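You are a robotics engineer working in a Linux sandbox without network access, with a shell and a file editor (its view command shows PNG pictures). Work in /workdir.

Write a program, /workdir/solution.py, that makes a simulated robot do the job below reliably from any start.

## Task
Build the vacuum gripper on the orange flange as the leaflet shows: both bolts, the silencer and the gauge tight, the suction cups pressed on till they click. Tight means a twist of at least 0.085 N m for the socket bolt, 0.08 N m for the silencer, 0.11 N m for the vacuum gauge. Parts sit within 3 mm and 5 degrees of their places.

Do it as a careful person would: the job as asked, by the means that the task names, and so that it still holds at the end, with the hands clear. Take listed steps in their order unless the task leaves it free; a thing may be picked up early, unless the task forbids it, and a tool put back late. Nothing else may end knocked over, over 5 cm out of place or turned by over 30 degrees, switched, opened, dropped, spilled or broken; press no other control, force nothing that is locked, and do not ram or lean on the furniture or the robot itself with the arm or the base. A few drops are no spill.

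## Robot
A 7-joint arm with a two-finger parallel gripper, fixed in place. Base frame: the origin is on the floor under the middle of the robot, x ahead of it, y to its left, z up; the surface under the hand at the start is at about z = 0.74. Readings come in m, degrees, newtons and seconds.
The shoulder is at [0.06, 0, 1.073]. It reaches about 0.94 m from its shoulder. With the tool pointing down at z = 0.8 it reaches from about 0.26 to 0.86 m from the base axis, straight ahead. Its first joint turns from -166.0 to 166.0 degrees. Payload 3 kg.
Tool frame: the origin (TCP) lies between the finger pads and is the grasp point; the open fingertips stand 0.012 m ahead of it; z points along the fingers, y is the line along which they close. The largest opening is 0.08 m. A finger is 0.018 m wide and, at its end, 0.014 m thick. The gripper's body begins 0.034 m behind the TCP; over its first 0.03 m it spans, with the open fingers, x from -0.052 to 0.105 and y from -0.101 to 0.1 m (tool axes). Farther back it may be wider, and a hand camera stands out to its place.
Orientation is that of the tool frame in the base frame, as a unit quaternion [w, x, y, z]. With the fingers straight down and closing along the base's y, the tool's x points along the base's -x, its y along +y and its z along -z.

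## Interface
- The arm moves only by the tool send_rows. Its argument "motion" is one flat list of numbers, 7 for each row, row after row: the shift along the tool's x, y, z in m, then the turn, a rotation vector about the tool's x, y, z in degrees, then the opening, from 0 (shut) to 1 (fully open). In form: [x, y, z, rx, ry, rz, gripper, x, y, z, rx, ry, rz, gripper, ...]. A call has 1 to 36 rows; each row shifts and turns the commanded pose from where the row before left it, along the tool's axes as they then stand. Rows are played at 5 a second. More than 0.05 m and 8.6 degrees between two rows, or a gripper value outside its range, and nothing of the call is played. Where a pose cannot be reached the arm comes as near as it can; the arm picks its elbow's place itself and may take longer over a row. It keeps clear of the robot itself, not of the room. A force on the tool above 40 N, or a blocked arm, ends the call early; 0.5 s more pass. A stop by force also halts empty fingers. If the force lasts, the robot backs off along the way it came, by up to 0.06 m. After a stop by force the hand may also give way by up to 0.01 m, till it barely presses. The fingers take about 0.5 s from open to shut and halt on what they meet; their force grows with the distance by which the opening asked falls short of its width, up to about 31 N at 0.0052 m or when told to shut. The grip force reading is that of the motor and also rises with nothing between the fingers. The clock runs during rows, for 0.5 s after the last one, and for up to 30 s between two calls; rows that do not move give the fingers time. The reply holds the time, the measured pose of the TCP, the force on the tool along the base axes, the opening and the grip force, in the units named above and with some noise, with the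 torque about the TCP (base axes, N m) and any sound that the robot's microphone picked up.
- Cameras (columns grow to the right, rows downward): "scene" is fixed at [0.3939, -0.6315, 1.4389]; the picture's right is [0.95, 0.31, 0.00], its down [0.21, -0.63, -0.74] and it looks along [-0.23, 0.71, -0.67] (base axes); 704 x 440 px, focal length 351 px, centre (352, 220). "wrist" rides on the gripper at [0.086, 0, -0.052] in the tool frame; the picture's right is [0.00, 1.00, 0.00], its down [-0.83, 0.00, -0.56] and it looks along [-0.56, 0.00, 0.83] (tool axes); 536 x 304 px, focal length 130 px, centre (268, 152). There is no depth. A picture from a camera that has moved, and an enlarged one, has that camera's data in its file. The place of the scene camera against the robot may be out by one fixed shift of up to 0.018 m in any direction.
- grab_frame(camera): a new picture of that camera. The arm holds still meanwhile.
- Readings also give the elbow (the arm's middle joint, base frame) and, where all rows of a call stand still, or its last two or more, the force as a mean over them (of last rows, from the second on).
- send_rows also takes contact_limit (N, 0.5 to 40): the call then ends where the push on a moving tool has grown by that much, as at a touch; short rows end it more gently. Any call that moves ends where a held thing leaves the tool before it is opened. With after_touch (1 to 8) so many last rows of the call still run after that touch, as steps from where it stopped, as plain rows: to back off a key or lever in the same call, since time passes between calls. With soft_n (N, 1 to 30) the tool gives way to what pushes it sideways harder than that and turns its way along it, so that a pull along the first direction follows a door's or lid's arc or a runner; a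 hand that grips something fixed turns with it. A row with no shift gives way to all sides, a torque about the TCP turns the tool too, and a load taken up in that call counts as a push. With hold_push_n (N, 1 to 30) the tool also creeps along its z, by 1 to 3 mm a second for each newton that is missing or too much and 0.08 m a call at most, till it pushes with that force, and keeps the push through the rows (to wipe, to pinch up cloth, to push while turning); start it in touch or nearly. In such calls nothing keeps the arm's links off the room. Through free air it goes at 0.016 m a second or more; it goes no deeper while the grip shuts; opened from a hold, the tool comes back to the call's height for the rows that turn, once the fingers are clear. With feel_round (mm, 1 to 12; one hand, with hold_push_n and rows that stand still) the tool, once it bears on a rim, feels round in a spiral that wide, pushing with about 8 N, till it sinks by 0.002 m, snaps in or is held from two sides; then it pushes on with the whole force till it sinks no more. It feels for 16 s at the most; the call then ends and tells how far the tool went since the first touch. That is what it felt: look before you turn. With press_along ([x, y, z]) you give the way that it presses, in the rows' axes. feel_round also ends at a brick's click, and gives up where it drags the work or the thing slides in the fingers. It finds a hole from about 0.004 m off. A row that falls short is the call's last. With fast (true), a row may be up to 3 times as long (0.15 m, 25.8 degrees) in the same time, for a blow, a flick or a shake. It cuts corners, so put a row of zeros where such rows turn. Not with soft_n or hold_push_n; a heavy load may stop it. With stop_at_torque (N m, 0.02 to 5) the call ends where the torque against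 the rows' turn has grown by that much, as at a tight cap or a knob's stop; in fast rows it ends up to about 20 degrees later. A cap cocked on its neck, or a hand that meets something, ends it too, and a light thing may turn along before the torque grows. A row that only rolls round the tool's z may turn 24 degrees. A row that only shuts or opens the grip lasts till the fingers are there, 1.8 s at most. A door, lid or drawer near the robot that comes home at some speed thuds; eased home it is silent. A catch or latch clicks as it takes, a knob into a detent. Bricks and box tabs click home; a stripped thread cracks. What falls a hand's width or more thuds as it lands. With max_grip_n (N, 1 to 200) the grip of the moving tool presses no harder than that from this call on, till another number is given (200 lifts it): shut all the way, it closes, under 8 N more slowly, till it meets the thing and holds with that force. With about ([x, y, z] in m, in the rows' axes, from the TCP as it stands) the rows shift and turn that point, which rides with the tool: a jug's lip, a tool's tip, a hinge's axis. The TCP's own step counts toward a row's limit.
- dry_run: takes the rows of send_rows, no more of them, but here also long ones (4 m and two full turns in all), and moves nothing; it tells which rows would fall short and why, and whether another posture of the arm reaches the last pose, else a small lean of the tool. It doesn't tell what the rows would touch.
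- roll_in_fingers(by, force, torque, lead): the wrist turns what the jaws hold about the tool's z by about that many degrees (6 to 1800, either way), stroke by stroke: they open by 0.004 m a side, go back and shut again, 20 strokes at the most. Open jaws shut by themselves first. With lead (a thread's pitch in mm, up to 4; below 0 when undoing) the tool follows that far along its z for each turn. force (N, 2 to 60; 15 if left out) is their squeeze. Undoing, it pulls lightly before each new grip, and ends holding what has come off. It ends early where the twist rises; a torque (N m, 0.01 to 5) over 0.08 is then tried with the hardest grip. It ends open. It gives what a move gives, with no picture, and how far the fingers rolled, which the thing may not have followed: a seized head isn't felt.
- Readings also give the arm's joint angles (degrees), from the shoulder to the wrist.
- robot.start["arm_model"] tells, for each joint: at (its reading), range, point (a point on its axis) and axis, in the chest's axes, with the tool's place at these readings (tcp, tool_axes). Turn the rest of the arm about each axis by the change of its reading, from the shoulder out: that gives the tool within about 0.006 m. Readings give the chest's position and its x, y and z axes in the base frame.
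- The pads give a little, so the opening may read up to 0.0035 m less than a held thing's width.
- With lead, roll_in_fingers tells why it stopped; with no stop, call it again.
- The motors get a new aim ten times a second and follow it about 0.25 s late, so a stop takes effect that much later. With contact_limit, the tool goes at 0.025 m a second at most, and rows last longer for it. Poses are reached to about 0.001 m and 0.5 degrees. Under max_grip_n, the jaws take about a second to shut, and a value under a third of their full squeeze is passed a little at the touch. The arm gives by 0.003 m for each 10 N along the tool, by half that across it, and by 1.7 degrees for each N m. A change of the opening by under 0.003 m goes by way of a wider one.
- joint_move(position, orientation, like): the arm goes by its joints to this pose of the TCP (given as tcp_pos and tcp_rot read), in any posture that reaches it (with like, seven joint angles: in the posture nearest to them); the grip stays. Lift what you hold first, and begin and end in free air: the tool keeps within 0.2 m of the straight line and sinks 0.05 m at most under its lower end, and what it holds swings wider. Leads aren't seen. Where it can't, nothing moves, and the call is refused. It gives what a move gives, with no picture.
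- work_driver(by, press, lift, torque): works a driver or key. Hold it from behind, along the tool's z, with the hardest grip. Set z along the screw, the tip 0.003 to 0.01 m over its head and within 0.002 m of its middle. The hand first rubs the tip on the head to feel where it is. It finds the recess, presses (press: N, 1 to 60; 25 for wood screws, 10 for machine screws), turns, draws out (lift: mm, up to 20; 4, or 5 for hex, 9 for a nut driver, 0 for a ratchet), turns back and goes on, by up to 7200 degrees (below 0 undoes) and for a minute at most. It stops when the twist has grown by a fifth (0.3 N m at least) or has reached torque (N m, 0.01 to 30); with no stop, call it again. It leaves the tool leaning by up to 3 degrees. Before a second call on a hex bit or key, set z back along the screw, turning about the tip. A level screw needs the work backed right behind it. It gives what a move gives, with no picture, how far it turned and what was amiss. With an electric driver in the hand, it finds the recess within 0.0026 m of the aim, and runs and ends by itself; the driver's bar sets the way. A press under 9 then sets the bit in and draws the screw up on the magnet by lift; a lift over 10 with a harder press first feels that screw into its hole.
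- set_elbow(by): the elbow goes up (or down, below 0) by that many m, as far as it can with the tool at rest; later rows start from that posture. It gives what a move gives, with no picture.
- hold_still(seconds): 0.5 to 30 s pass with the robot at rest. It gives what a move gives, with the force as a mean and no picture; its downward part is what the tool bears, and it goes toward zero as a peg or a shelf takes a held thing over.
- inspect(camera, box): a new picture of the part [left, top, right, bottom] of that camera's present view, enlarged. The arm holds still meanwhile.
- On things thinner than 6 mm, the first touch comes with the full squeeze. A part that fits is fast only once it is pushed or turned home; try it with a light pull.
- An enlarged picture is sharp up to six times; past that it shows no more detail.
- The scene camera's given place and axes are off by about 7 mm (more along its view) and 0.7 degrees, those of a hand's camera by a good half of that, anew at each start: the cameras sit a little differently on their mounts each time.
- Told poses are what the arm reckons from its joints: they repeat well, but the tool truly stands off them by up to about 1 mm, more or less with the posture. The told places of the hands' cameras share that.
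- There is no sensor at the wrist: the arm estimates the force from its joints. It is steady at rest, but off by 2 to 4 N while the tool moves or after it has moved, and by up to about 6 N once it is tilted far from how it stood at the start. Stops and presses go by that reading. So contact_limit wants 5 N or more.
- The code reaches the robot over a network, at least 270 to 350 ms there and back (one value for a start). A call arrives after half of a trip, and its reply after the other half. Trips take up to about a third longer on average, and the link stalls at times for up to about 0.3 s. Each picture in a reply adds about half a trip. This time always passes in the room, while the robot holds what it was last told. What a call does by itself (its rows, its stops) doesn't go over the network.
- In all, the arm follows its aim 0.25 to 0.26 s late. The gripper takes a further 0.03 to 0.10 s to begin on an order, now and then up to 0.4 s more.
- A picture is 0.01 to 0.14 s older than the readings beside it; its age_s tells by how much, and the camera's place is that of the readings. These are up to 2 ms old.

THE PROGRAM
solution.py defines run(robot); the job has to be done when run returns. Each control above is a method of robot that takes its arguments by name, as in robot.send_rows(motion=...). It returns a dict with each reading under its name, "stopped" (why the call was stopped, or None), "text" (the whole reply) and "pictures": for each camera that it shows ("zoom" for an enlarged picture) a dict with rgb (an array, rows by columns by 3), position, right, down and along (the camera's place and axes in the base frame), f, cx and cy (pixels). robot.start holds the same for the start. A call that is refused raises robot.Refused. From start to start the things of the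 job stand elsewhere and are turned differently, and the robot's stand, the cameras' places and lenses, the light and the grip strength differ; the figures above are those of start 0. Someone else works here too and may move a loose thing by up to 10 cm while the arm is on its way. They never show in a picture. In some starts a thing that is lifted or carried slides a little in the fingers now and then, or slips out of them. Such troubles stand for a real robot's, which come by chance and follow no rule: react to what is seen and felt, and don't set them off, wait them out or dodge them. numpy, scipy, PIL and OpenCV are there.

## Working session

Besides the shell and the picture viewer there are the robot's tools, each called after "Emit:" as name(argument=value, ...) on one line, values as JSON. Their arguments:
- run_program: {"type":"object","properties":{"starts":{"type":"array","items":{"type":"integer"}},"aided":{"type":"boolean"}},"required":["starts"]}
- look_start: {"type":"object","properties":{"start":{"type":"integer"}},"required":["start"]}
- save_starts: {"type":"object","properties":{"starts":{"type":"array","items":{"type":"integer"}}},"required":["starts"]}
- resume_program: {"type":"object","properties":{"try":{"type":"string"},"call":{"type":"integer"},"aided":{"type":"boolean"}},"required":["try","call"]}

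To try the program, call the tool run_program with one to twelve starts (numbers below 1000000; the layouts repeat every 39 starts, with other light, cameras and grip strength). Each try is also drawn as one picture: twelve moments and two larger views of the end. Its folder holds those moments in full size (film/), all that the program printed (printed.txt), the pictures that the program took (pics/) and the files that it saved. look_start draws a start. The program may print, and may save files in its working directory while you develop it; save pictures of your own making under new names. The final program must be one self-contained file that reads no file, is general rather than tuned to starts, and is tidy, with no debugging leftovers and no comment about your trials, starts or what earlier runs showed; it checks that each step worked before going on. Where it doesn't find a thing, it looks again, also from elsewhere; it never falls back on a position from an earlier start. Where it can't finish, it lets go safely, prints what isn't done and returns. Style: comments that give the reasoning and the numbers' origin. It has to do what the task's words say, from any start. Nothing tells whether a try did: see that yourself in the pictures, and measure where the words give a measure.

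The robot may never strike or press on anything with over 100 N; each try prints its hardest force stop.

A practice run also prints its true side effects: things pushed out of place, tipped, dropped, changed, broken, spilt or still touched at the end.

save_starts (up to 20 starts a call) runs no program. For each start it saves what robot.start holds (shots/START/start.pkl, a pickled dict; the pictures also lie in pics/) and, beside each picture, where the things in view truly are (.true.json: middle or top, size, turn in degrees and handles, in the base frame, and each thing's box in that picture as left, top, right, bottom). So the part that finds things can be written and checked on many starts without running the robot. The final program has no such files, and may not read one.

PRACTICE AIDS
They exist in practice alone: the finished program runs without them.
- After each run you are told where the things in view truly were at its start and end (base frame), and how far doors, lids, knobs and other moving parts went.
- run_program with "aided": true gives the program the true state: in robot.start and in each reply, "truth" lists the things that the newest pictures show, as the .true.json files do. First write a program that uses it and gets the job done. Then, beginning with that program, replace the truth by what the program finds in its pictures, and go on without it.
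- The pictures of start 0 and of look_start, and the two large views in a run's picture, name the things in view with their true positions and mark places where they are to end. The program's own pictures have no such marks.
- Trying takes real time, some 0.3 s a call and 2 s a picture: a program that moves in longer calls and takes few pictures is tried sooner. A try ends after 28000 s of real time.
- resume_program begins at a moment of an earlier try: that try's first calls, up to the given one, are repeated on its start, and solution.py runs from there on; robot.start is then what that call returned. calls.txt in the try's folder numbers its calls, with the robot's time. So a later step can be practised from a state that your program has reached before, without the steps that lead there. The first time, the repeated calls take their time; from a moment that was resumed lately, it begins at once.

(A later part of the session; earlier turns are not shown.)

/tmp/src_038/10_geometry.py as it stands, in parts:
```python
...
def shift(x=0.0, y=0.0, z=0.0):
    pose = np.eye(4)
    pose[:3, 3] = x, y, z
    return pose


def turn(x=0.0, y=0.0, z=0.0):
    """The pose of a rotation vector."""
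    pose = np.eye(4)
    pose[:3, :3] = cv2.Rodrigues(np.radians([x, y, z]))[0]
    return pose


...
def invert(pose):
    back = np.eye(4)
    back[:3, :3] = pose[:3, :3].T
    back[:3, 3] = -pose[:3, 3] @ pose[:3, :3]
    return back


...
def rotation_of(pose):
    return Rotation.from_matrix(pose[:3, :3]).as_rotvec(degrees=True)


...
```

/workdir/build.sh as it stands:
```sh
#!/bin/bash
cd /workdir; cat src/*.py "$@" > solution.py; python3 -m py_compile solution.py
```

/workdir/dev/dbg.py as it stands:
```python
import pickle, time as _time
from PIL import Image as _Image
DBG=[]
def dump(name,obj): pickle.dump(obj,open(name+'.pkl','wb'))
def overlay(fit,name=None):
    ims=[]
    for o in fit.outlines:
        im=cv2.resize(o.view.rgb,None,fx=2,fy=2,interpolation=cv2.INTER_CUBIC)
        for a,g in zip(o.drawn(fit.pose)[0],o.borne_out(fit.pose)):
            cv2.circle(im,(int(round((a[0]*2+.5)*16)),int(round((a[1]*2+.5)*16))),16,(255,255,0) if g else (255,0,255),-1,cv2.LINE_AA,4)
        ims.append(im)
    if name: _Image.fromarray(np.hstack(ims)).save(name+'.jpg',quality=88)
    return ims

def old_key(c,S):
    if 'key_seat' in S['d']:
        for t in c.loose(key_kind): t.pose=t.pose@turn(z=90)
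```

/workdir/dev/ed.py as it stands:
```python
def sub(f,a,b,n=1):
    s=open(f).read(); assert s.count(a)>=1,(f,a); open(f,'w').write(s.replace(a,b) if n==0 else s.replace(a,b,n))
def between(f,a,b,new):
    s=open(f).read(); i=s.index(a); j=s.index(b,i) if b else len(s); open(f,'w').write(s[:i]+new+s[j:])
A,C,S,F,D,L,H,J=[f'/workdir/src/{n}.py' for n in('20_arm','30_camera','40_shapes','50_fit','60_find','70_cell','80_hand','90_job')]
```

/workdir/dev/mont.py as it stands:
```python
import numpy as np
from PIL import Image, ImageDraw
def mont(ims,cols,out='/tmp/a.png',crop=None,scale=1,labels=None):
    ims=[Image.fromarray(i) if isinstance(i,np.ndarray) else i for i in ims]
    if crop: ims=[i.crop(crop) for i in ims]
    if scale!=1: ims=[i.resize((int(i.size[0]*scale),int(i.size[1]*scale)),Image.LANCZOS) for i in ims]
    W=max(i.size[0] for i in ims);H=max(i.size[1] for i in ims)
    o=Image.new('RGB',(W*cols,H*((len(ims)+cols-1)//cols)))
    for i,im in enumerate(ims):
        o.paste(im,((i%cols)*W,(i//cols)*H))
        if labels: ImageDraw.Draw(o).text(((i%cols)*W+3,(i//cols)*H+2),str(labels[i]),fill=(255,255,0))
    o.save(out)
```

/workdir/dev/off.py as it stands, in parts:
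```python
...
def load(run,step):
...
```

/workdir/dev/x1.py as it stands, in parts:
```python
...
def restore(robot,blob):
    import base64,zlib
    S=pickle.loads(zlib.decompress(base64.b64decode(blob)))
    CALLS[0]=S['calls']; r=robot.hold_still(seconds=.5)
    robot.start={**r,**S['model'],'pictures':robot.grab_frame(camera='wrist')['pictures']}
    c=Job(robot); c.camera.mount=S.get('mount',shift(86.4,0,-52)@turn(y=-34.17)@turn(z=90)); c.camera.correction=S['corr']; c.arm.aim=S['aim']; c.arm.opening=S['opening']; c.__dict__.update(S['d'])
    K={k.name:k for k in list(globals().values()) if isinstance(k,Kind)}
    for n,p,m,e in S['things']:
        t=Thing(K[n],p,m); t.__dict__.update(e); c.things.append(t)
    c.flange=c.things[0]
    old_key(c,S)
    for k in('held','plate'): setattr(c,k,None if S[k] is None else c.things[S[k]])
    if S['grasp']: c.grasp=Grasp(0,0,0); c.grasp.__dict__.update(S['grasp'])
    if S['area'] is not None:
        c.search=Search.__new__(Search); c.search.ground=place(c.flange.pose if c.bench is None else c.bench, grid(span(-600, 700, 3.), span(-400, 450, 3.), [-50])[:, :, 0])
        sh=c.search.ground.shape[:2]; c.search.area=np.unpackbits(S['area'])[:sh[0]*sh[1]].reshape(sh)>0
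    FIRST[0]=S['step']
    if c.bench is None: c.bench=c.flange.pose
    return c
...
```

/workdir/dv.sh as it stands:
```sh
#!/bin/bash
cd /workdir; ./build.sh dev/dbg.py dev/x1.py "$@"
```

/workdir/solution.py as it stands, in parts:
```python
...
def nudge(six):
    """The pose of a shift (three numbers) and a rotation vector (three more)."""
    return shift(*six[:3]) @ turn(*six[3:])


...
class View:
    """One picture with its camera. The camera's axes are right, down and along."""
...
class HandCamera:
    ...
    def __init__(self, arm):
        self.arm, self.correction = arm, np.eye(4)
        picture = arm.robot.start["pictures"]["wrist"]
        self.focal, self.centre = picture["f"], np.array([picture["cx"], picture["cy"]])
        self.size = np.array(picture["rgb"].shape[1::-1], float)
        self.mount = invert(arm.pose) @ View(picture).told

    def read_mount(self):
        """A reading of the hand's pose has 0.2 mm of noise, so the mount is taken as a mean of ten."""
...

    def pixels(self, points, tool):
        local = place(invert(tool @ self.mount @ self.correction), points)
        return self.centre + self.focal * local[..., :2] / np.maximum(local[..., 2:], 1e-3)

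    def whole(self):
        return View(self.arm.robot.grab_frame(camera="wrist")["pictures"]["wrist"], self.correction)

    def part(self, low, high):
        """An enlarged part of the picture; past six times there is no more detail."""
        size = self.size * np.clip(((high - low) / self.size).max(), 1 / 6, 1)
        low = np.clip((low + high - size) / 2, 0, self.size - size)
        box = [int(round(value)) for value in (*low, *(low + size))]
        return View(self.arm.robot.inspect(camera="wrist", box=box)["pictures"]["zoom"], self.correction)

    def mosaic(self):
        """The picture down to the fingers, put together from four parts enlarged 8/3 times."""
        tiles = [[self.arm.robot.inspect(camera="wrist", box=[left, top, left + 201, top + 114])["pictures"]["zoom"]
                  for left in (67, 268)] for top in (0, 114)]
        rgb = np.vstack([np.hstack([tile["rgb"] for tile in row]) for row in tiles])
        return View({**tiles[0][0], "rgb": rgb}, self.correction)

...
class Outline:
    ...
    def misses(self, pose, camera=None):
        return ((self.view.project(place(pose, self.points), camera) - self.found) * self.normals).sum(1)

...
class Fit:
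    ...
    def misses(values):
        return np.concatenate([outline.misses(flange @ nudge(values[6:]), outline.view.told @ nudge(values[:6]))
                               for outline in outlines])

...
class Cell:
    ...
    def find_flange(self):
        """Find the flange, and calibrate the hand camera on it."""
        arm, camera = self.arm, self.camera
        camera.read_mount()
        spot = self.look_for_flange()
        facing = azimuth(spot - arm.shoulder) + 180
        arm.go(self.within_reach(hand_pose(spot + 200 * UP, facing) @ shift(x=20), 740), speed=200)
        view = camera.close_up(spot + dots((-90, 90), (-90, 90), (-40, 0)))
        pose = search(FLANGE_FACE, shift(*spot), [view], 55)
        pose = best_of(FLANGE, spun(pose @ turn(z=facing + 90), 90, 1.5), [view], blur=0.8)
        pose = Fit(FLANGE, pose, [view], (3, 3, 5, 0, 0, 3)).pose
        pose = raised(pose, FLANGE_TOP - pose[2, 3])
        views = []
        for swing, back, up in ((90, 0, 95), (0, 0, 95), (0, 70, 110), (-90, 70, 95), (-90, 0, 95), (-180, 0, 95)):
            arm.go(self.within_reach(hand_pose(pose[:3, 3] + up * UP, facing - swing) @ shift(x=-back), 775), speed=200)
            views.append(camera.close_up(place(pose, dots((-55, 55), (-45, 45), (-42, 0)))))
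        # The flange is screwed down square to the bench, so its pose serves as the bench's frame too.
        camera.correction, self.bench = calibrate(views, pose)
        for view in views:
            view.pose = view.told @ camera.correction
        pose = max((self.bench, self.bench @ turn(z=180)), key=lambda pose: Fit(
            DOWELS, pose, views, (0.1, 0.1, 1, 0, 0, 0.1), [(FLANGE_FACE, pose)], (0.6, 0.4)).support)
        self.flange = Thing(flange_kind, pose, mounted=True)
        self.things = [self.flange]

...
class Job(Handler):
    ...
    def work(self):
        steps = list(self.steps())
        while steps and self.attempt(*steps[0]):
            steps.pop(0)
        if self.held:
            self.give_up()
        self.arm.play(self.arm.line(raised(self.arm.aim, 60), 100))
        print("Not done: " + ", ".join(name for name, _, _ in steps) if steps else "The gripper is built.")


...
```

```bash
cd /workdir; cat > /tmp/q.py <<'EOF'
exec(open('/workdir/dev/off.py').read())
M=shift(86.4,0,-52)@turn(y=-34.17)@turn(z=90)
for d in sorted(glob.glob('/workdir/runs/038_*')):
    S=pickle.load(open(d+'/state02.pkl','rb')); m=S['mount']
    print(d[-7:],m[:3,3].round(2),rotation_of(m@invert(M)).round(3),'corr',S['corr'][:3,3].round(1))
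EOF
python3 /tmp/q.py; sed -n '/==== 2 /,/==== 3 /p' runs/038_start68/log.txt | cut -c1-250;  sed -n '/==== 9 /,/==== 11 /p' runs/038_start69/log.txt | cut -c1-250 | grep -v check_grip
```

```text
start35 [ 86.4   0.3 -52.2] [ 0.04 -0.08 -0.04] corr [-3.1  2.4  4.2]
start57 [ 86.3   -0.06 -51.7 ] [-0.06  0.09 -0.09] corr [ 4.3 -3.9  3.6]
start60 [ 85.1    0.2  -50.69] [ 0.14 -0.03 -0.09] corr [  2.3   0.7 -12. ]
start62 [ 86.59   0.15 -51.66] [ 0.07 -0.18 -0.07] corr [-1.7  0.7 -4.5]
start63 [ 86.1    0.2  -51.99] [-0.01 -0.04 -0.06] corr [-3.2  0.7  0.1]
start65 [ 86.3  -0.3 -52.4] [ 0.01 -0.08 -0.03] corr [1.5 0.6 4.3]
start66 [ 86.5    0.15 -52.4 ] [0.04 0.03 0.04] corr [-1.3 -1.3  4.3]
start67 [ 85.7    0.05 -52.1 ] [-0.07 -0.06  0.04] corr [ 3.7 -0.4  4. ]
start68 [ 86.7   0.6 -51.9] [ 0.02 -0.04 -0.01] corr [-1.3  2.8 -0.9]
start69 [ 86.9  -0.  -51.6] [-0.07 -0.05 -0.14] corr [-4.7  5.5 -0.1]
start74 [ 86.3    0.06 -52.1 ] [ 0.06 -0.07  0.06] corr [ 1.2  2.2 -9.7]
start82 [ 86.3   -0.4  -51.83] [-0.02 -0.04  0.03] corr [-1.8 -1.9  6.6]
==== 2 the adapter disc t=56 call=46 [ 16.  42.  29.  69. -20.  74.  -2.]
> pick adapter disc t=56 call=46 [488. 333. 747.] tilt 0 yaw -112 lean 0 depth 6
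 o2 fit_resting DISC 0.74 [ 0.22  0.22 -0.43  0.    0.    2.09]
 o3 fit_resting DISC 0.80 [ 0.2   0.18 -0.39  0.    0.   -0.57]
 o4 fit_resting DISC 0.75 [ 0.25  0.19 -0.42  0.    0.    1.85]
 o5 fit_resting DISC 0.97 [ 0.19  0.16 -0.34  0.    0.   -0.55]
 o6 fit_resting DISC 0.87 [-0.11 -0.03  0.36  0.    0.   -0.04]
  home_in [ 0.33  0.17 -0.32] 2.6s
 o7 fit_resting DISC 0.88 [-0.    0.14 -0.16  0.    0.    0.02]
 o8 check_grip DISC 0.92 [-0.01  0.72  0.    0.16 -0.   -0.1 ]
> bring flange t=82 call=56
 o9 check_grip DISC 0.95 [-0.12  0.77 -0.1   0.2   0.1   0.22]
 o10 bring FLANGE 0.91 [-0.09  0.19  0.01  0.    0.    0.04]
 o11 check_grip DISC 0.95 [-0.13  0.78 -0.11  0.22  0.08  0.22]
 o12 bring FLANGE 0.90 [ 0.05 -0.05 -0.05  0.    0.   -0.01]
  home_in [-0.02  0.22 -0.39] 7.3s
 o13 check_grip DISC 0.95 [-0.13  0.78 -0.1   0.24  0.08  0.25]
  t=99.3 send_rows {'contact_limit': 12} STOP:stopped in row 6: the force on the tool changed by as much a
     tcp_pos: [0.6144, 0.3542, 0.8264]; wrist_force: [0.4, -1.1, 0.2]; moment: [-0.04, 0.25, -0.04]; width: 0.0561; grasp_force: 35.9
> bring flange t=101 call=70
 o14 check_grip DISC 0.95 [-0.13  0.78 -0.11  0.23  0.11  0.25]
 o15 bring FLANGE 0.94 [-0.18 -0.01 -0.08  0.    0.   -0.01]
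 o16 check_grip DISC 0.95 [-0.12  0.78 -0.12  0.25  0.13  0.22]
 o17 bring FLANGE 0.95 [ 0.04 -0.03  0.05  0.    0.    0.  ]
  home_in [-0.36  0.03  0.75] 11.9s
 o18 check_grip DISC 0.96 [-0.12  0.78 -0.11  0.22  0.09  0.2 ]
  t=119.9 send_rows {'contact_limit': 12} STOP:stopped in row 6: the force on the tool changed by as much a
     tcp_pos: [0.6145, 0.3539, 0.8266]; wrist_force: [-1.1, -2.4, 0.2]; moment: [0.11, 0.26, 0.09]; width: 0.0561; grasp_force: 36.6
  t=139.8 send_rows {'hold_push_n': 12, 'feel_round': 3, 'press_along': [0.008247653710593793, 7.203191013619012e-05, 0.9999659849313246]} 
     tcp_pos: [0.6144, 0.354, 0.8042]; wrist_force: [1.3, -5.5, 5.1]; mean force: [1.15, -1.82, 6.25]; moment: [-0.2, 0.15, -0.3]; width: 0.0561; grasp_force: 35.9; the tool went since the first touch: [-0.0003, 0.0, -0.0007]
> let_go  t=140 call=88
 o19 height_over FLANGE 0.87 [-0.01 -0.02  0.13  0.    0.   -0.02]
 o20 height_over DISC 0.99 [-0.29 -0.05 -0.56  0.04 -0.06  0.  ]
 o21 height_over DISC 0.98 [-0.29 -0.05 -0.52  0.04 -0.05  0.  ]
  height adapter disc 0.04 want 0.0
==== 3 the gripper plate t=147 call=94 [  -2.   42.   39.  100.  -33.   50. -100.]
==== 9 the ejector cartridge t=615 call=249 [ 25.  40.  11.  89.  -9.  52. -17.]
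> pick ejector cartridge t=615 call=249 [550. 590. 758.] tilt 0 yaw 210 lean 0 depth 6
 o100 fit_resting CARTRIDGE 0.98 [ 0.19 -0.39  0.04  0.    0.    0.  ]
 o101 fit_resting CARTRIDGE 0.97 [-0.14 -0.05  0.03  0.    0.    0.  ]
 o102 fit_resting CARTRIDGE 0.96 [-0.12 -0.09  0.26  0.    0.    0.  ]
  home_in [-0.78  0.02  0.4 ] 9.7s
 o103 fit_resting CARTRIDGE 0.92 [ 0.07  0.1  -0.15  0.    0.    0.  ]
> bring gripper plate t=634 call=265
 o107 bring PLATE 0.71 [-0.01 -0.21 -0.28  0.    0.   -0.03]
 o109 bring PLATE 0.74 [ 0.04  0.05 -0.02  0.    0.    0.  ]
  home_in [0.11 0.25 0.04] 2.5s
  t=646.4 send_rows {'contact_limit': 14} STOP:stopped in row 6: the force on the tool changed by as much a
     tcp_pos: [0.4384, 0.5308, 0.8659]; wrist_force: [0.2, 1.4, 1.5]; moment: [-0.21, 0.14, 0.34]; width: 0.0109; grasp_force: 44.4
> bring gripper plate t=648 call=275
 o112 bring PLATE 0.76 [ 0.03 -0.12 -0.06  0.    0.   -0.01]
 o114 bring PLATE 0.77 [ 0.14  0.22 -0.09  0.    0.    0.06]
  home_in [ 0.06 -0.2  -0.34] 2.6s
  t=658.5 send_rows {'contact_limit': 14} 
     tcp_pos: [0.4383, 0.5304, 0.8478]; wrist_force: [-1.6, -2.2, 10.4]; moment: [-0.13, 0.16, 0.36]; width: 0.0109; grasp_force: 43.5
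> let_go  t=658 call=284
 o116 height_over PLATE 0.73 [-0.33 -0.03  0.03  0.    0.   -0.05]
 o117 height_over CARTRIDGE 0.92 [ 0.12  0.22 -0.57 -0.34  0.1   0.  ]
 o118 height_over CARTRIDGE 0.90 [ 0.12  0.22 -0.52 -0.34  0.1   0.  ]
  height ejector cartridge 7.03 want 7.0
==== 10 the silencer t=664 call=289 [ 34.  31.  23. 104. -16.  48. -35.]
> pick silencer t=664 call=289 [586. 201. 754.] tilt 0 yaw -119 lean 0 depth 6
 o119 fit_resting SILENCER 0.81 [-0.08  0.19 -0.05  0.    0.    0.  ]
 o120 fit_resting SILENCER 0.81 [-0.09 -0.14 -0.05  0.    0.    0.  ]
 o121 fit_resting SILENCER 0.86 [-0.09 -0.12  0.36  0.    0.    0.  ]
  home_in [ 0.1  -0.57 -0.71] 5.0s
 o122 fit_resting SILENCER 0.84 [-0.   -0.03  0.07  0.    0.    0.  ]
> bring gripper plate t=683 call=303
 o127 bring PLATE 0.73 [-0.24  0.34  0.2   0.    0.   -0.05]
 o130 bring PLATE 0.74 [-0.04 -0.1  -0.02  0.    0.   -0.02]
  home_in [ 0.31 -0.15  0.56] 5.3s
  t=699.7 send_rows {'contact_limit': 8} STOP:stopped in row 11: the force on the tool changed by as much 
     tcp_pos: [0.4385, 0.5318, 0.8591]; wrist_force: [1.4, 0.7, 1.2]; moment: [-0.18, 0.28, 0.15]; width: 0.0248; grasp_force: 44.0
> bring gripper plate t=701 call=315
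 o135 bring PLATE 0.75 [ 0.09 -0.13  0.12  0.    0.    0.01]
 o138 bring PLATE 0.76 [ 0.    0.06 -0.08  0.    0.    0.  ]
  home_in [0.28 0.52 0.33] 12.7s
  t=722.8 send_rows {'contact_limit': 8} STOP:stopped in row 11: the force on the tool changed by as much 
     tcp_pos: [0.4384, 0.5316, 0.8577]; wrist_force: [1.3, 0.6, 1.9]; moment: [-0.16, 0.41, 0.29]; width: 0.0248; grasp_force: 43.9
  t=734.5 send_rows {'hold_push_n': 8, 'feel_round': 3, 'press_along': [0.03306110577494901, 0.01140017451082497, 0.9993883125722759]} STOP:stopped in row 5: it sank and bears again, or is held from t
     tcp_pos: [0.4382, 0.5307, 0.8543]; wrist_force: [0.3, 1.6, 0.9]; mean force: [0.94, 0.87, 7.09]; moment: [0.06, 0.19, 0.23]; width: 0.0248; grasp_force: 44.0; the tool went since the first touch: [0.0, 0.0, -0.0003]
> let_go  t=734 call=333
 o141 height_over PLATE 0.73 [0.29 0.08 0.18 0.   0.   0.02]
 o142 height_over SILENCER 0.78 [-0.08  0.04 -0.13 -0.03 -0.01  0.  ]
 o143 height_over SILENCER 0.78 [-0.08  0.04 -0.13 -0.03 -0.01  0.  ]
  height silencer 23.27 want 23.2
  home_in [ 0.19 -0.12  0.17] 9.7s
  t=815.1 roll_in_fingers {'by': 1440, 'force': 15, 'torque': 0.18, 'lead': 1.4} 
     tcp_pos: [0.438, 0.5313, 0.8507]; wrist_force: [1.1, 1.5, 1.7]; mean force: [0.86, 1.51, 1.71]; moment: [-0.1, -0.01, 0.2]; width: 0.0389; grasp_force: 0.1; fingers rolled: 1070.0; strokes: 7
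  home_in [-0.01 -0.12  0.27] 1.7s
  t=878.2 roll_in_fingers {'by': 1440, 'force': 15, 'torque': 0.18, 'lead': 1.4} STOP:the twist at the wrist rose to the torque asked for
     tcp_pos: [0.4381, 0.5308, 0.8527]; wrist_force: [-0.8, 1.4, -0.3]; mean force: [-0.75, 1.14, -0.25]; moment: [-0.26, -0.26, 0.25]; width: 0.0403; grasp_force: 0.1; fingers rolled: 276.0; strokes: 8; stopped: the twist at the wrist rose to the to
  home_in [ 0.09  0.08 -0.13] 6.5s
  twist borne 0.24 14s
 o144 height_over PLATE 0.79 [ 0.14 -0.01 -0.1   0.    0.   -0.14]
 o145 height_over SILENCER 0.75 [-0.06  0.05 -0.13 -0.11  0.03  0.  ]
 o146 height_over SILENCER 0.76 [-0.06  0.05 -0.03 -0.11  0.02  0.  ]
  height silencer 20.08 want 20.0
==== 11 the vacuum gauge t=905 call=371 [ 42.  29.  14. 103.  -9.  49.  -4.]
```

```bash
cd /workdir; cat > /tmp/e.py <<'EOF'
exec(open('/workdir/dev/ed.py').read())
between(C,'''        self.mount = invert(arm.pose) @ View(picture).told''','''    def pixels(self''','''        self.mount = self.first_mount = invert(arm.pose) @ View(picture).told
        self.misses = {}

    def note(self, picture):
        """The hand's pose reads some 0.2 mm out, anew in each posture, so the mount is a median over all pictures."""
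        view = View(picture, self.correction)
        miss = invert(self.arm.pose @ self.first_mount) @ view.told
        self.misses[self.arm.reply["t"]] = [*miss[:3, 3], *rotation_of(miss)]
        self.mount = self.first_mount @ nudge(np.median(list(self.misses.values()), 0))
        return view

''')
sub(C,'''View(self.arm.robot.grab_frame(camera="wrist")["pictures"]["wrist"], self.correction)''','''self.note(self.arm.robot.grab_frame(camera="wrist")["pictures"]["wrist"])''')
sub(C,'''View(self.arm.robot.inspect(camera="wrist", box=box)["pictures"]["zoom"], self.correction)''','''self.note(self.arm.robot.inspect(camera="wrist", box=box)["pictures"]["zoom"])''')
sub(C,'''View({**tiles[0][0], "rgb": rgb}, self.correction)''','''self.note({**tiles[0][0], "rgb": rgb})''')
sub(L,"        camera.read_mount()\n","")
sub('/workdir/dev/x1.py',"c=Job(robot); c.camera.mount=S.get","c=Job(robot); c.camera.misses={-i:[0]*6 for i in range(1,50)}; c.camera.mount=c.camera.first_mount=S.get")
EOF
python3 /tmp/e.py; cat > dev/e_m.py <<'EOF'
def experiment(c):
    STOP[0]=3; c.work(); M=shift(86.4,0,-52)@turn(y=-34.17)@turn(z=90)
    a=[c.camera.first_mount@nudge(m) for m in c.camera.misses.values()]
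    a=np.array([[*(m[:3,3]-M[:3,3]),*rotation_of(m@invert(M))] for m in a])
    np.save('m.npy',a)
EOF
./dv.sh dev/e_m.py; sed -i 's/print("Not done: "/log("Not done: "/' solution.py
```

```text
(no output)
```

Emit:
run_program(starts=[68,69,60,67])

```text
start 68: the program ran to its end; ended at 106 s after 75 calls; force stops 0; side effects: none; picture: runs/039_start68/film.png
truly, at the start (base frame, m): adapter disc middle [0.488, 0.333, 0.747], turned -130.0 degrees; gripper plate middle [0.378, 0.484, 0.764], turned 78.0 degrees; ejector cartridge middle [0.644, 0.163, 0.758], turned -121.0 degrees; socket bolt middle [0.676, 0.468, 0.756], turned 30.0 degrees; silencer middle [0.714, 0.314, 0.753], turned -14.0 degrees; vacuum gauge middle [0.708, 0.416, 0.753], turned 56.0 degrees; suction cup middle [0.517, 0.538, 0.753], turned 134.0 degrees; suction cup middle [0.635, 0.453, 0.753], turned -123.0 degrees; suction cup middle [0.765, 0.217, 0.753], turned -163.0 degrees; suction cup middle [0.564, 0.195, 0.753], turned 70.0 degrees
truly, at the end (base frame, m): adapter disc middle [0.615, 0.353, 0.797], turned -45.0 degrees; gripper plate middle [0.378, 0.484, 0.764], turned 78.0 degrees; ejector cartridge middle [0.644, 0.163, 0.758], turned -121.0 degrees; socket bolt middle [0.676, 0.468, 0.756], turned 30.0 degrees; silencer middle [0.714, 0.314, 0.753], turned -14.0 degrees; vacuum gauge middle [0.708, 0.416, 0.753], turned 56.0 degrees; suction cup middle [0.517, 0.538, 0.753], turned 134.0 degrees; suction cup middle [0.635, 0.453, 0.753], turned -123.0 degrees; suction cup middle [0.564, 0.195, 0.753], turned 70.0 degrees; gauge stand middle [0.58, 0.495, 0.745], turned -45.0 degrees; peg board middle [0.718, 0.173, 0.747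], turned -45.0 degrees; leaflet middle [0.88, 0.506, 0.873], turned -45.0 degrees

start 69: the program ran to its end; ended at 96 s after 64 calls; force stops 0; side effects: none; picture: runs/039_start69/film.png
truly, at the start (base frame, m): adapter disc middle [0.343, 0.508, 0.747], turned -86.0 degrees; gripper plate middle [0.238, 0.652, 0.764], turned -33.0 degrees; ejector cartridge middle [0.551, 0.59, 0.758], turned -117.0 degrees; silencer middle [0.587, 0.2, 0.753], turned -12.0 degrees; vacuum gauge middle [0.393, 0.458, 0.753], turned -138.0 degrees; suction cup middle [0.679, 0.344, 0.753], turned 131.0 degrees; suction cup middle [0.644, 0.5, 0.753], turned 5.0 degrees; suction cup middle [0.477, 0.505, 0.761], turned -147.0 degrees; suction cup middle [0.723, 0.496, 0.753], turned -124.0 degrees; peg board middle [0.541, 0.35, 0.747], turned -45.0 degrees; hex key middle [0.643, 0.398, 0.793], turned -34.0 degrees; drilled block middle [0.602, 0.425, 0.751], turned -34.0 degrees; gauge stand middle [0.403, 0.672, 0.745], turned -45.0 degrees
truly, at the end (base frame, m): adapter disc middle [0.439, 0.531, 0.797], turned -45.0 degrees; gripper plate middle [0.238, 0.652, 0.764], turned -33.0 degrees; ejector cartridge middle [0.551, 0.59, 0.758], turned -117.0 degrees; socket bolt middle [0.404, 0.344, 0.756], turned 173.0 degrees; silencer middle [0.587, 0.2, 0.753], turned -12.0 degrees; vacuum gauge middle [0.393, 0.458, 0.753], turned -138.0 degrees; suction cup middle [0.679, 0.344, 0.753], turned 131.0 degrees; suction cup middle [0.644, 0.5, 0.753], turned 5.0 degrees; suction cup middle [0.477, 0.505, 0.761], turned -147.0 degrees; suction cup middle [0.723, 0.496, 0.753], turned -124.0 degrees; gauge stand middle [0.403, 0.672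, 0.745], turned -45.0 degrees; drilled block middle [0.602, 0.425, 0.751], turned -34.0 degrees; hex key middle [0.643, 0.398, 0.793], turned -34.0 degrees; peg board middle [0.541, 0.35, 0.747], turned -45.0 degrees; leaflet middle [0.606, 0.779, 0.873], turned -56.0 degrees

start 60: the program ran to its end; ended at 147 s after 96 calls; force stops 0; side effects: none; picture: runs/039_start60/film.png
truly, at the start (base frame, m): adapter disc middle [0.566, 0.121, 0.747], turned -128.0 degrees; gripper plate middle [0.731, 0.291, 0.764], turned -64.0 degrees; silencer middle [0.592, -0.008, 0.753], turned 116.0 degrees; vacuum gauge middle [0.551, 0.294, 0.753], turned 113.0 degrees; suction cup middle [0.666, 0.143, 0.753], turned -43.0 degrees; suction cup middle [0.563, -0.175, 0.753], turned -125.0 degrees; suction cup middle [0.514, -0.011, 0.753], turned 94.0 degrees; suction cup middle [0.557, -0.261, 0.753], turned -6.0 degrees
truly, at the end (base frame, m): adapter disc middle [0.685, 0.015, 0.797], turned -90.0 degrees; gripper plate middle [0.731, 0.291, 0.764], turned -64.0 degrees; ejector cartridge middle [0.849, 0.09, 0.758], turned 29.0 degrees; socket bolt middle [0.773, 0.039, 0.756], turned -175.0 degrees; silencer middle [0.592, -0.008, 0.753], turned 116.0 degrees; vacuum gauge middle [0.551, 0.294, 0.753], turned 113.0 degrees; suction cup middle [0.666, 0.143, 0.753], turned -43.0 degrees; suction cup middle [0.563, -0.175, 0.753], turned -125.0 degrees; suction cup middle [0.514, -0.011, 0.753], turned 94.0 degrees; suction cup middle [0.557, -0.261, 0.753], turned -6.0 degrees; gauge stand middle [0.76, 0.14, 0.745], turned -90.0 degrees; drilled block middle [0.743, -0.179, 0.751], turned -85.0 degrees; hex key middle [0.747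, -0.229, 0.793], turned -85.0 degrees; peg board middle [0.63, -0.185, 0.747], turned -90.0 degrees; leaflet middle [0.992, 0.051, 0.873], turned -89.0 degrees

start 67: the program ran to its end; ended at 145 s after 89 calls; force stops 0; side effects: none; picture: runs/039_start67/film.png
truly, at the start (base frame, m): adapter disc middle [0.611, 0.561, 0.747], turned 169.0 degrees; gripper plate middle [0.361, 0.699, 0.764], turned -133.0 degrees; ejector cartridge middle [0.493, 0.582, 0.758], turned -1.0 degrees; silencer middle [0.378, 0.493, 0.753], turned 127.0 degrees; vacuum gauge middle [0.688, 0.509, 0.753], turned 96.0 degrees; suction cup middle [0.551, 0.43, 0.761], turned -87.0 degrees; suction cup middle [0.514, 0.372, 0.753], turned -8.0 degrees; suction cup middle [0.434, 0.393, 0.753], turned -50.0 degrees; suction cup middle [0.824, 0.277, 0.753], turned 20.0 degrees
truly, at the end (base frame, m): adapter disc middle [0.545, 0.495, 0.797], turned -45.0 degrees; gripper plate middle [0.361, 0.699, 0.764], turned -133.0 degrees; ejector cartridge middle [0.493, 0.582, 0.758], turned -1.0 degrees; socket bolt middle [0.489, 0.719, 0.756], turned 33.0 degrees; socket bolt middle [0.644, 0.429, 0.756], turned -21.0 degrees; silencer middle [0.378, 0.493, 0.753], turned 127.0 degrees; vacuum gauge middle [0.688, 0.509, 0.753], turned 96.0 degrees; suction cup middle [0.551, 0.43, 0.761], turned -87.0 degrees; suction cup middle [0.514, 0.372, 0.753], turned -8.0 degrees; suction cup middle [0.434, 0.393, 0.753], turned -50.0 degrees; suction cup middle [0.824, 0.277, 0.753], turned 20.0 degrees; gauge stand middle [0.509, 0.636, 0.745], turned -45.0 degrees; peg board middle [0.647, 0.315, 0.747], turned -45.0 degrees; leaflet middle [0.654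, 0.749, 0.873], turned -45.0 degrees; drilled block middle [0.728, 0.355, 0.751], turned -35.0 degrees; hex key middle [0.769, 0.326, 0.793], turned -35.0 degrees
the adapter disc: the adapter disc is no longer where it was seen
```

```bash
cd /workdir; python3 - <<'EOF'
import numpy as np,glob
np.set_printoptions(suppress=True,precision=2,linewidth=200)
ds=sorted(glob.glob('runs/039_*/m.npy'))
for d in ds:
    a=np.load(d); print(d,len(a),'med12',np.median(a[:12],0),'mean12',a[:12].mean(0),'all',np.median(a,0),'sd',a.std(0))
print(np.load(ds[0]))
EOF
```

```text
runs/039_start60/m.npy 26 med12 [-1.03  0.22  1.6   0.12 -0.02 -0.01] mean12 [-1.01  0.19  1.57  0.07 -0.04 -0.02] all [-1.29  0.01  1.52  0.1   0.04 -0.04] sd [0.34 0.29 0.26 0.13 0.09 0.11]
runs/039_start67/m.npy 26 med12 [ 0.11 -0.06  0.14 -0.02 -0.08  0.11] mean12 [-0.01 -0.05  0.03  0.01 -0.1   0.09] all [ 0.08  0.02  0.13  0.01 -0.07  0.1 ] sd [0.34 0.37 0.52 0.1  0.08 0.14]
runs/039_start68/m.npy 23 med12 [ 0.1   0.17  0.08  0.04 -0.04  0.04] mean12 [ 0.08  0.17  0.19  0.04 -0.06  0.  ] all [ 0.06 -0.01  0.03  0.02 -0.03 -0.03] sd [0.23 0.3  0.34 0.07 0.07 0.11]
runs/039_start69/m.npy 20 med12 [ 0.35  0.17  0.1  -0.03 -0.05 -0.03] mean12 [ 0.32  0.21  0.13 -0.01 -0.07 -0.03] all [ 0.12  0.03  0.07  0.02 -0.06 -0.07] sd [0.31 0.43 0.22 0.07 0.08 0.16]
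[[-1.2   0.4   1.4   0.14 -0.03 -0.09]
 [-0.96  0.3   1.57  0.19 -0.08 -0.02]
 [-0.76 -0.04  1.67 -0.03 -0.23 -0.35]
 [-1.57  0.48  1.3   0.12 -0.01  0.17]
 [-0.76 -0.04  1.64  0.11 -0.2   0.01]
 [-0.94  0.41  1.96 -0.11  0.02  0.28]
 [ 0.09  0.13  1.84 -0.03  0.09 -0.01]
 [-0.86  0.3   1.65 -0.2  -0.16  0.11]
 [-1.3  -0.31  1.3   0.03 -0.03 -0.24]
 [-1.1   0.5   1.33  0.36  0.06  0.06]
 [-1.4   0.03  1.63  0.15  0.04 -0.07]
 [-1.3   0.13  1.53  0.13  0.04 -0.08]
 [-1.5  -0.37  1.43  0.13  0.06 -0.07]
 [-1.6  -0.37  1.53  0.15  0.06 -0.1 ]
 [-1.3  -0.17  1.53  0.16  0.06 -0.08]
 [-1.2   0.5   1.6   0.38 -0.06  0.01]
 [-1.3   0.13  1.03  0.27  0.   -0.1 ]
 [-1.3  -0.17  1.13  0.13  0.06 -0.09]
 [-1.04  0.32  1.78  0.   -0.03 -0.03]
 [-1.21  0.08  1.38  0.01 -0.01 -0.04]
 [-1.33 -0.01  1.25  0.07  0.13 -0.04]
 [-1.46 -0.43  1.7   0.09  0.06 -0.05]
 [-1.3  -0.06  1.52 -0.05  0.11 -0.04]
 [-1.3  -0.16  1.22 -0.06  0.12 -0.04]
 [-1.29 -0.26  1.22 -0.06  0.13 -0.04]
 [-0.79 -0.25  0.82 -0.04  0.11 -0.07]]
```

```bash
cd /workdir; ls; wc -l src/*.py; cat build.sh dv.sh; ls runs | tail -5
```

```text
__pycache__
blob.sh
build.sh
dev
dv.sh
last.sh
lg.sh
ov.py
pics
runs
shots
solution.py
src
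start0
tl.py
   102 src/10_geometry.py
   161 src/20_arm.py
    87 src/30_camera.py
   167 src/40_shapes.py
   189 src/50_fit.py
   306 src/60_find.py
   201 src/70_cell.py
   425 src/80_hand.py
   457 src/90_job.py
  2095 total
#!/bin/bash
cd /workdir; cat src/*.py "$@" > solution.py; python3 -m py_compile solution.py
#!/bin/bash
cd /workdir; ./build.sh dev/dbg.py dev/x1.py "$@"
038_start82
039_start60
039_start67
039_start68
039_start69
```

```bash
cd /workdir; cat src/10_geometry.py src/20_arm.py
```

```text
"""Build the vacuum gripper on the orange flange, in the order of the leaflet.

Lengths are in mm and angles in degrees; only the calls to the robot use metres.
A pose is a 4 x 4 matrix. A part's own frame has its origin in the middle of its
underside, with z up as it stands in the finished gripper.
"""
import contextlib
import itertools

import cv2
import numpy as np
from scipy import ndimage
from scipy.spatial import cKDTree
from scipy.spatial.transform import Rotation

BENCH = 740.0  # height of the bench, from the robot's description
UP = np.array([0.0, 0.0, 1.0])


class Trouble(Exception):
    """A step did not work; the text says what was seen or felt."""


# ---------------------------------------------------------------- poses

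def shift(x=0.0, y=0.0, z=0.0):
    pose = np.eye(4)
    pose[:3, 3] = x, y, z
    return pose


def turn(x=0.0, y=0.0, z=0.0):
    """The pose of a rotation vector."""
    pose = np.eye(4)
    pose[:3, :3] = cv2.Rodrigues(np.radians([x, y, z]))[0]
    return pose


def nudge(six):
    """The pose of a shift (three numbers) and a rotation vector (three more)."""
    return shift(*six[:3]) @ turn(*six[3:])


def invert(pose):
    back = np.eye(4)
    back[:3, :3] = pose[:3, :3].T
    back[:3, 3] = -pose[:3, 3] @ pose[:3, :3]
    return back


def place(pose, points):
    return np.asarray(points, float) @ pose[:3, :3].T + pose[:3, 3]


def rotation_of(pose):
    return Rotation.from_matrix(pose[:3, :3]).as_rotvec(degrees=True)


def gap(a, b):
    """Distance and angle between two poses."""
    step = invert(a) @ b
    return np.linalg.norm(step[:3, 3]), np.linalg.norm(rotation_of(step))


def azimuth(vector):
    return np.degrees(np.arctan2(vector[1], vector[0]))


def wrap(angle, low=-180.0):
    return (angle - low) % 360.0 + low


def tilt_of(pose):
    return np.degrees(np.arccos(np.clip(pose[2, 2], -1, 1)))


def hand_pose(at, yaw, lean=0.0):
    """Fingers down at `at`, the camera side facing `yaw` and raised by `lean`."""
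    return shift(*at) @ turn(z=yaw) @ turn(x=180) @ turn(y=lean)


def yaw_of(tool):
    """Where the camera side faces; read off the closing line, which stays level."""
    return azimuth(tool[:3, 1]) + 90.0


def raised(pose, by):
    return shift(z=by) @ pose


def backed(tool, by):
    return tool @ shift(z=-by)


def grid(*axes):
    return np.stack(np.meshgrid(*axes, indexing="ij"), -1)


def span(low, high, step):
    return np.linspace(low, high, max(2, int(np.ceil(abs(high - low) / step)) + 1))


# ---------------------------------------------------------------- the arm

class Arm:
    """Moves in base coordinates, on top of the robot's relative rows."""

    def __init__(self, robot):
        self.robot = robot
        start = robot.start
        model = start["arm_model"]
        chest = 1000 * np.array(start["chest position"])
        self.rest = np.array(model["at"])
        self.limits = np.array(model["range"])
        self.axes = np.array(model["axis"])
        self.pivots = 1000 * np.array(model["point"]) + chest
        self.rest_tool = shift(*(1000 * np.array(model["tcp"]) + chest))
        self.rest_tool[:3, :3] = np.array(model["tool_axes"]).T
        self.shoulder = self.pivots[0]
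        self.sounds, self.cut = [], 0.0
        self.note(start)
        self.aim = self.pose.copy()
        self.opening = 80.0

    def note(self, reply):
        self.reply = reply
        w, x, y, z = reply["tcp_rot"]
        self.pose = shift(*(1000 * np.array(reply["tcp_pos"])))
        self.pose[:3, :3] = Rotation.from_quat([x, y, z, w]).as_matrix()
        self.width = 1000 * reply["width"]
        self.force = np.array(reply.get("mean force", reply["wrist_force"]))
        self.sounds += [str(reply["heard"])] if "heard" in reply else []
        # The wrist turns from -209 to 119 degrees; paths cut the circle in the gap between.
        # With the elbow swung aside the gap lies elsewhere, so the cut keeps clear of the present pose.
        now = wrap(self.wrist_turn(self.pose), reply["joint angles"][6] - 180)
        self.cut = np.clip(-225, now - 350, now - 10)
        return reply

    def call(self, name, **given):
        return self.note(getattr(self.robot, name)(**given))

    # -- kinematics, for planning only

    def forward(self, angles):
        chain, pivots, axes = np.eye(4), [], []
        for axis, pivot, by in zip(self.axes, self.pivots, angles - self.rest):
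            pivots.append(place(chain, pivot))
            axes.append(chain[:3, :3] @ axis)
            joint = turn(*(axis * by))
            joint[:3, 3] = pivot - joint[:3, :3] @ pivot
            chain = chain @ joint
        return chain @ self.rest_tool, np.array(pivots), np.array(axes)

    def wrist_turn(self, tool):
        """About what the last joint reads at this pose."""
        return wrap(azimuth(tool[:3, 3] - self.shoulder) + 180 - yaw_of(tool), self.cut)

    def posture(self, tool):
        """Joint angles and pivots for a pose with the elbow up, or None if it is out of easy reach."""
        angles = np.array([azimuth(tool[:3, 3] - self.shoulder), 25, 0, 100, 0, 60, self.wrist_turn(tool)])
        # The third joint swings the elbow aside, which it does only as far as it must.
        damping = np.diag([25.0, 25, 4000, 25, 200, 25, 25])
        for _ in range(30):
            now, pivots, axes = self.forward(angles)
            miss = np.r_[tool[:3, 3] - now[:3, 3], 300 * np.radians(rotation_of(tool @ invert(now)))]
            if np.linalg.norm(miss) < 0.5:
                break
            effect = np.c_[np.cross(axes, now[:3, 3] - pivots), 300 * axes]
            step = np.linalg.solve(effect @ effect.T + damping, effect @ miss)
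            angles += np.degrees(step) * min(1.0, 0.5 / np.abs(step).max())
        else:
            return None
        inside = (angles > self.limits[:, 0] + 5).all() and (angles < self.limits[:, 1] - 5).all()
        # The arm is straight when its elbow reads 27 degrees; a forearm rolled far may flip a wrist that is bent little.
        return (angles, pivots) if inside and angles[3] > 38 and abs(angles[4]) < (68 if angles[5] > 45 else 55) else None

    # -- moving

    def between(self, start, goal, steps):
        """Poses along a straight line; the hand turns the way round that its wrist allows."""
        yaws = yaw_of(start), yaw_of(goal)
        swing = wrap(azimuth(goal[:3, 3] - self.shoulder) - azimuth(start[:3, 3] - self.shoulder))
        spin = swing - self.wrist_turn(goal) + self.wrist_turn(start)
        first, last = (turn(z=-yaw) @ shift(*-pose[:3, 3]) @ pose for yaw, pose in zip(yaws, (start, goal)))
        tip = rotation_of(invert(first) @ last)
        count = steps(np.linalg.norm(goal[:3, 3] - start[:3, 3]), abs(spin) + np.linalg.norm(tip))
        return [shift(*(start[:3, 3] + part * (goal[:3, 3] - start[:3, 3]))) @ turn(z=yaws[0] + part * spin)
                @ first @ turn(*(part * tip)) for part in np.arange(1, count + 1) / count]

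    def play(self, poses, **options):
        """Send poses as rows. Returns why the robot stopped, or None."""
        for begin in range(0, len(poses), 36):
            motion = []
            for pose in poses[begin:begin + 36]:
                step = invert(self.aim) @ pose
                motion += [*(step[:3, 3] / 1000), *rotation_of(step), self.opening / 80]
                self.aim = pose
            reply = self.call("send_rows", motion=[float(value) for value in motion], **options)
            if reply["stopped"] or "out of reach" in reply["text"]:
                self.aim = self.pose.copy()
                return reply["stopped"] or "it is out of reach"
        return None

    def leave_to(self, name, **given):
        """Call a control that moves the hand by itself, and take over where it ends."""
        reply = self.call(name, **given)
        self.aim = self.pose.copy()
        return reply

    def line(self, goal, speed, start=None):
        """Rows to the goal at `speed` mm a second; the robot plays five a second, of 8.6 degrees at most."""
        return self.between(self.aim if start is None else start, goal,
                            lambda far, angle: max(1, int(np.ceil(max(5 * far / speed, angle / 8.0)))))

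    def go(self, *goals, speed=150.0):
        """Move through free air."""
        poses = []
        for goal in goals:
            poses += self.line(goal, speed, poses[-1] if poses else None)
        stopped = self.play(poses)
        if not stopped and not self.arrived():
            self.call("hold_still", seconds=0.5)
            if not self.arrived() and np.linalg.norm(self.force) < 9:
                # Nothing is in the way, so the robot's aim has drifted from the one kept here.
                self.aim = self.pose.copy()
                stopped = self.play(self.line(goals[-1], 30))
        if stopped or not self.arrived(6.0):
            self.aim = self.pose.copy()
            raise Trouble(f"the arm did not get where it was sent ({stopped or 'it fell short'})")

    def lag(self):
        """How far the hand stands sideways from its aim."""
        return (self.aim - self.pose)[:3, 3] * [1, 1, 0]

    def home_in(self, goal, back, point=(0, 0, 0), within=0.35):
        """Come in, against the direction `back`, so that `point` of the tool really stands where the goal has it.

        Friction leaves the joints up to 2 mm off their aim, and tiny moves stick. The miss stays
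        the same during a descent, so it is read off and the descent is repeated with it allowed for.
        """
        bias = self.lag()
        for attempt in range(5):
            self.go(shift(*bias) @ goal, speed=20)
            miss = place(self.pose, point) - place(goal, point)
            if (np.hypot(*miss[:2]) < within + 0.08 * attempt and abs(miss[2]) < 1.0) or attempt == 4:
                return
            bias -= miss
            self.go(shift(*(bias + 7 * back)) @ goal, speed=35)

    def lower(self, goal, force, speed=12.0):
        """Go straight down to the goal's height, or until something pushes back with `force`."""
        self.play(self.line(raised(self.aim, goal[2, 3] - self.aim[2, 3]), speed), contact_limit=force)

    def arrived(self, within=2.5):
        far, angle = gap(self.pose, self.aim)
        return far < within and angle < within / 2.7

    def jaws(self, opening, force=None):
        """Set the fingers; an opening of 0 grips with `force` newtons."""
        self.opening = float(np.clip(opening, 0, 80))
        self.play([self.aim] * 2, **({"max_grip_n": force} if force else {}))
```

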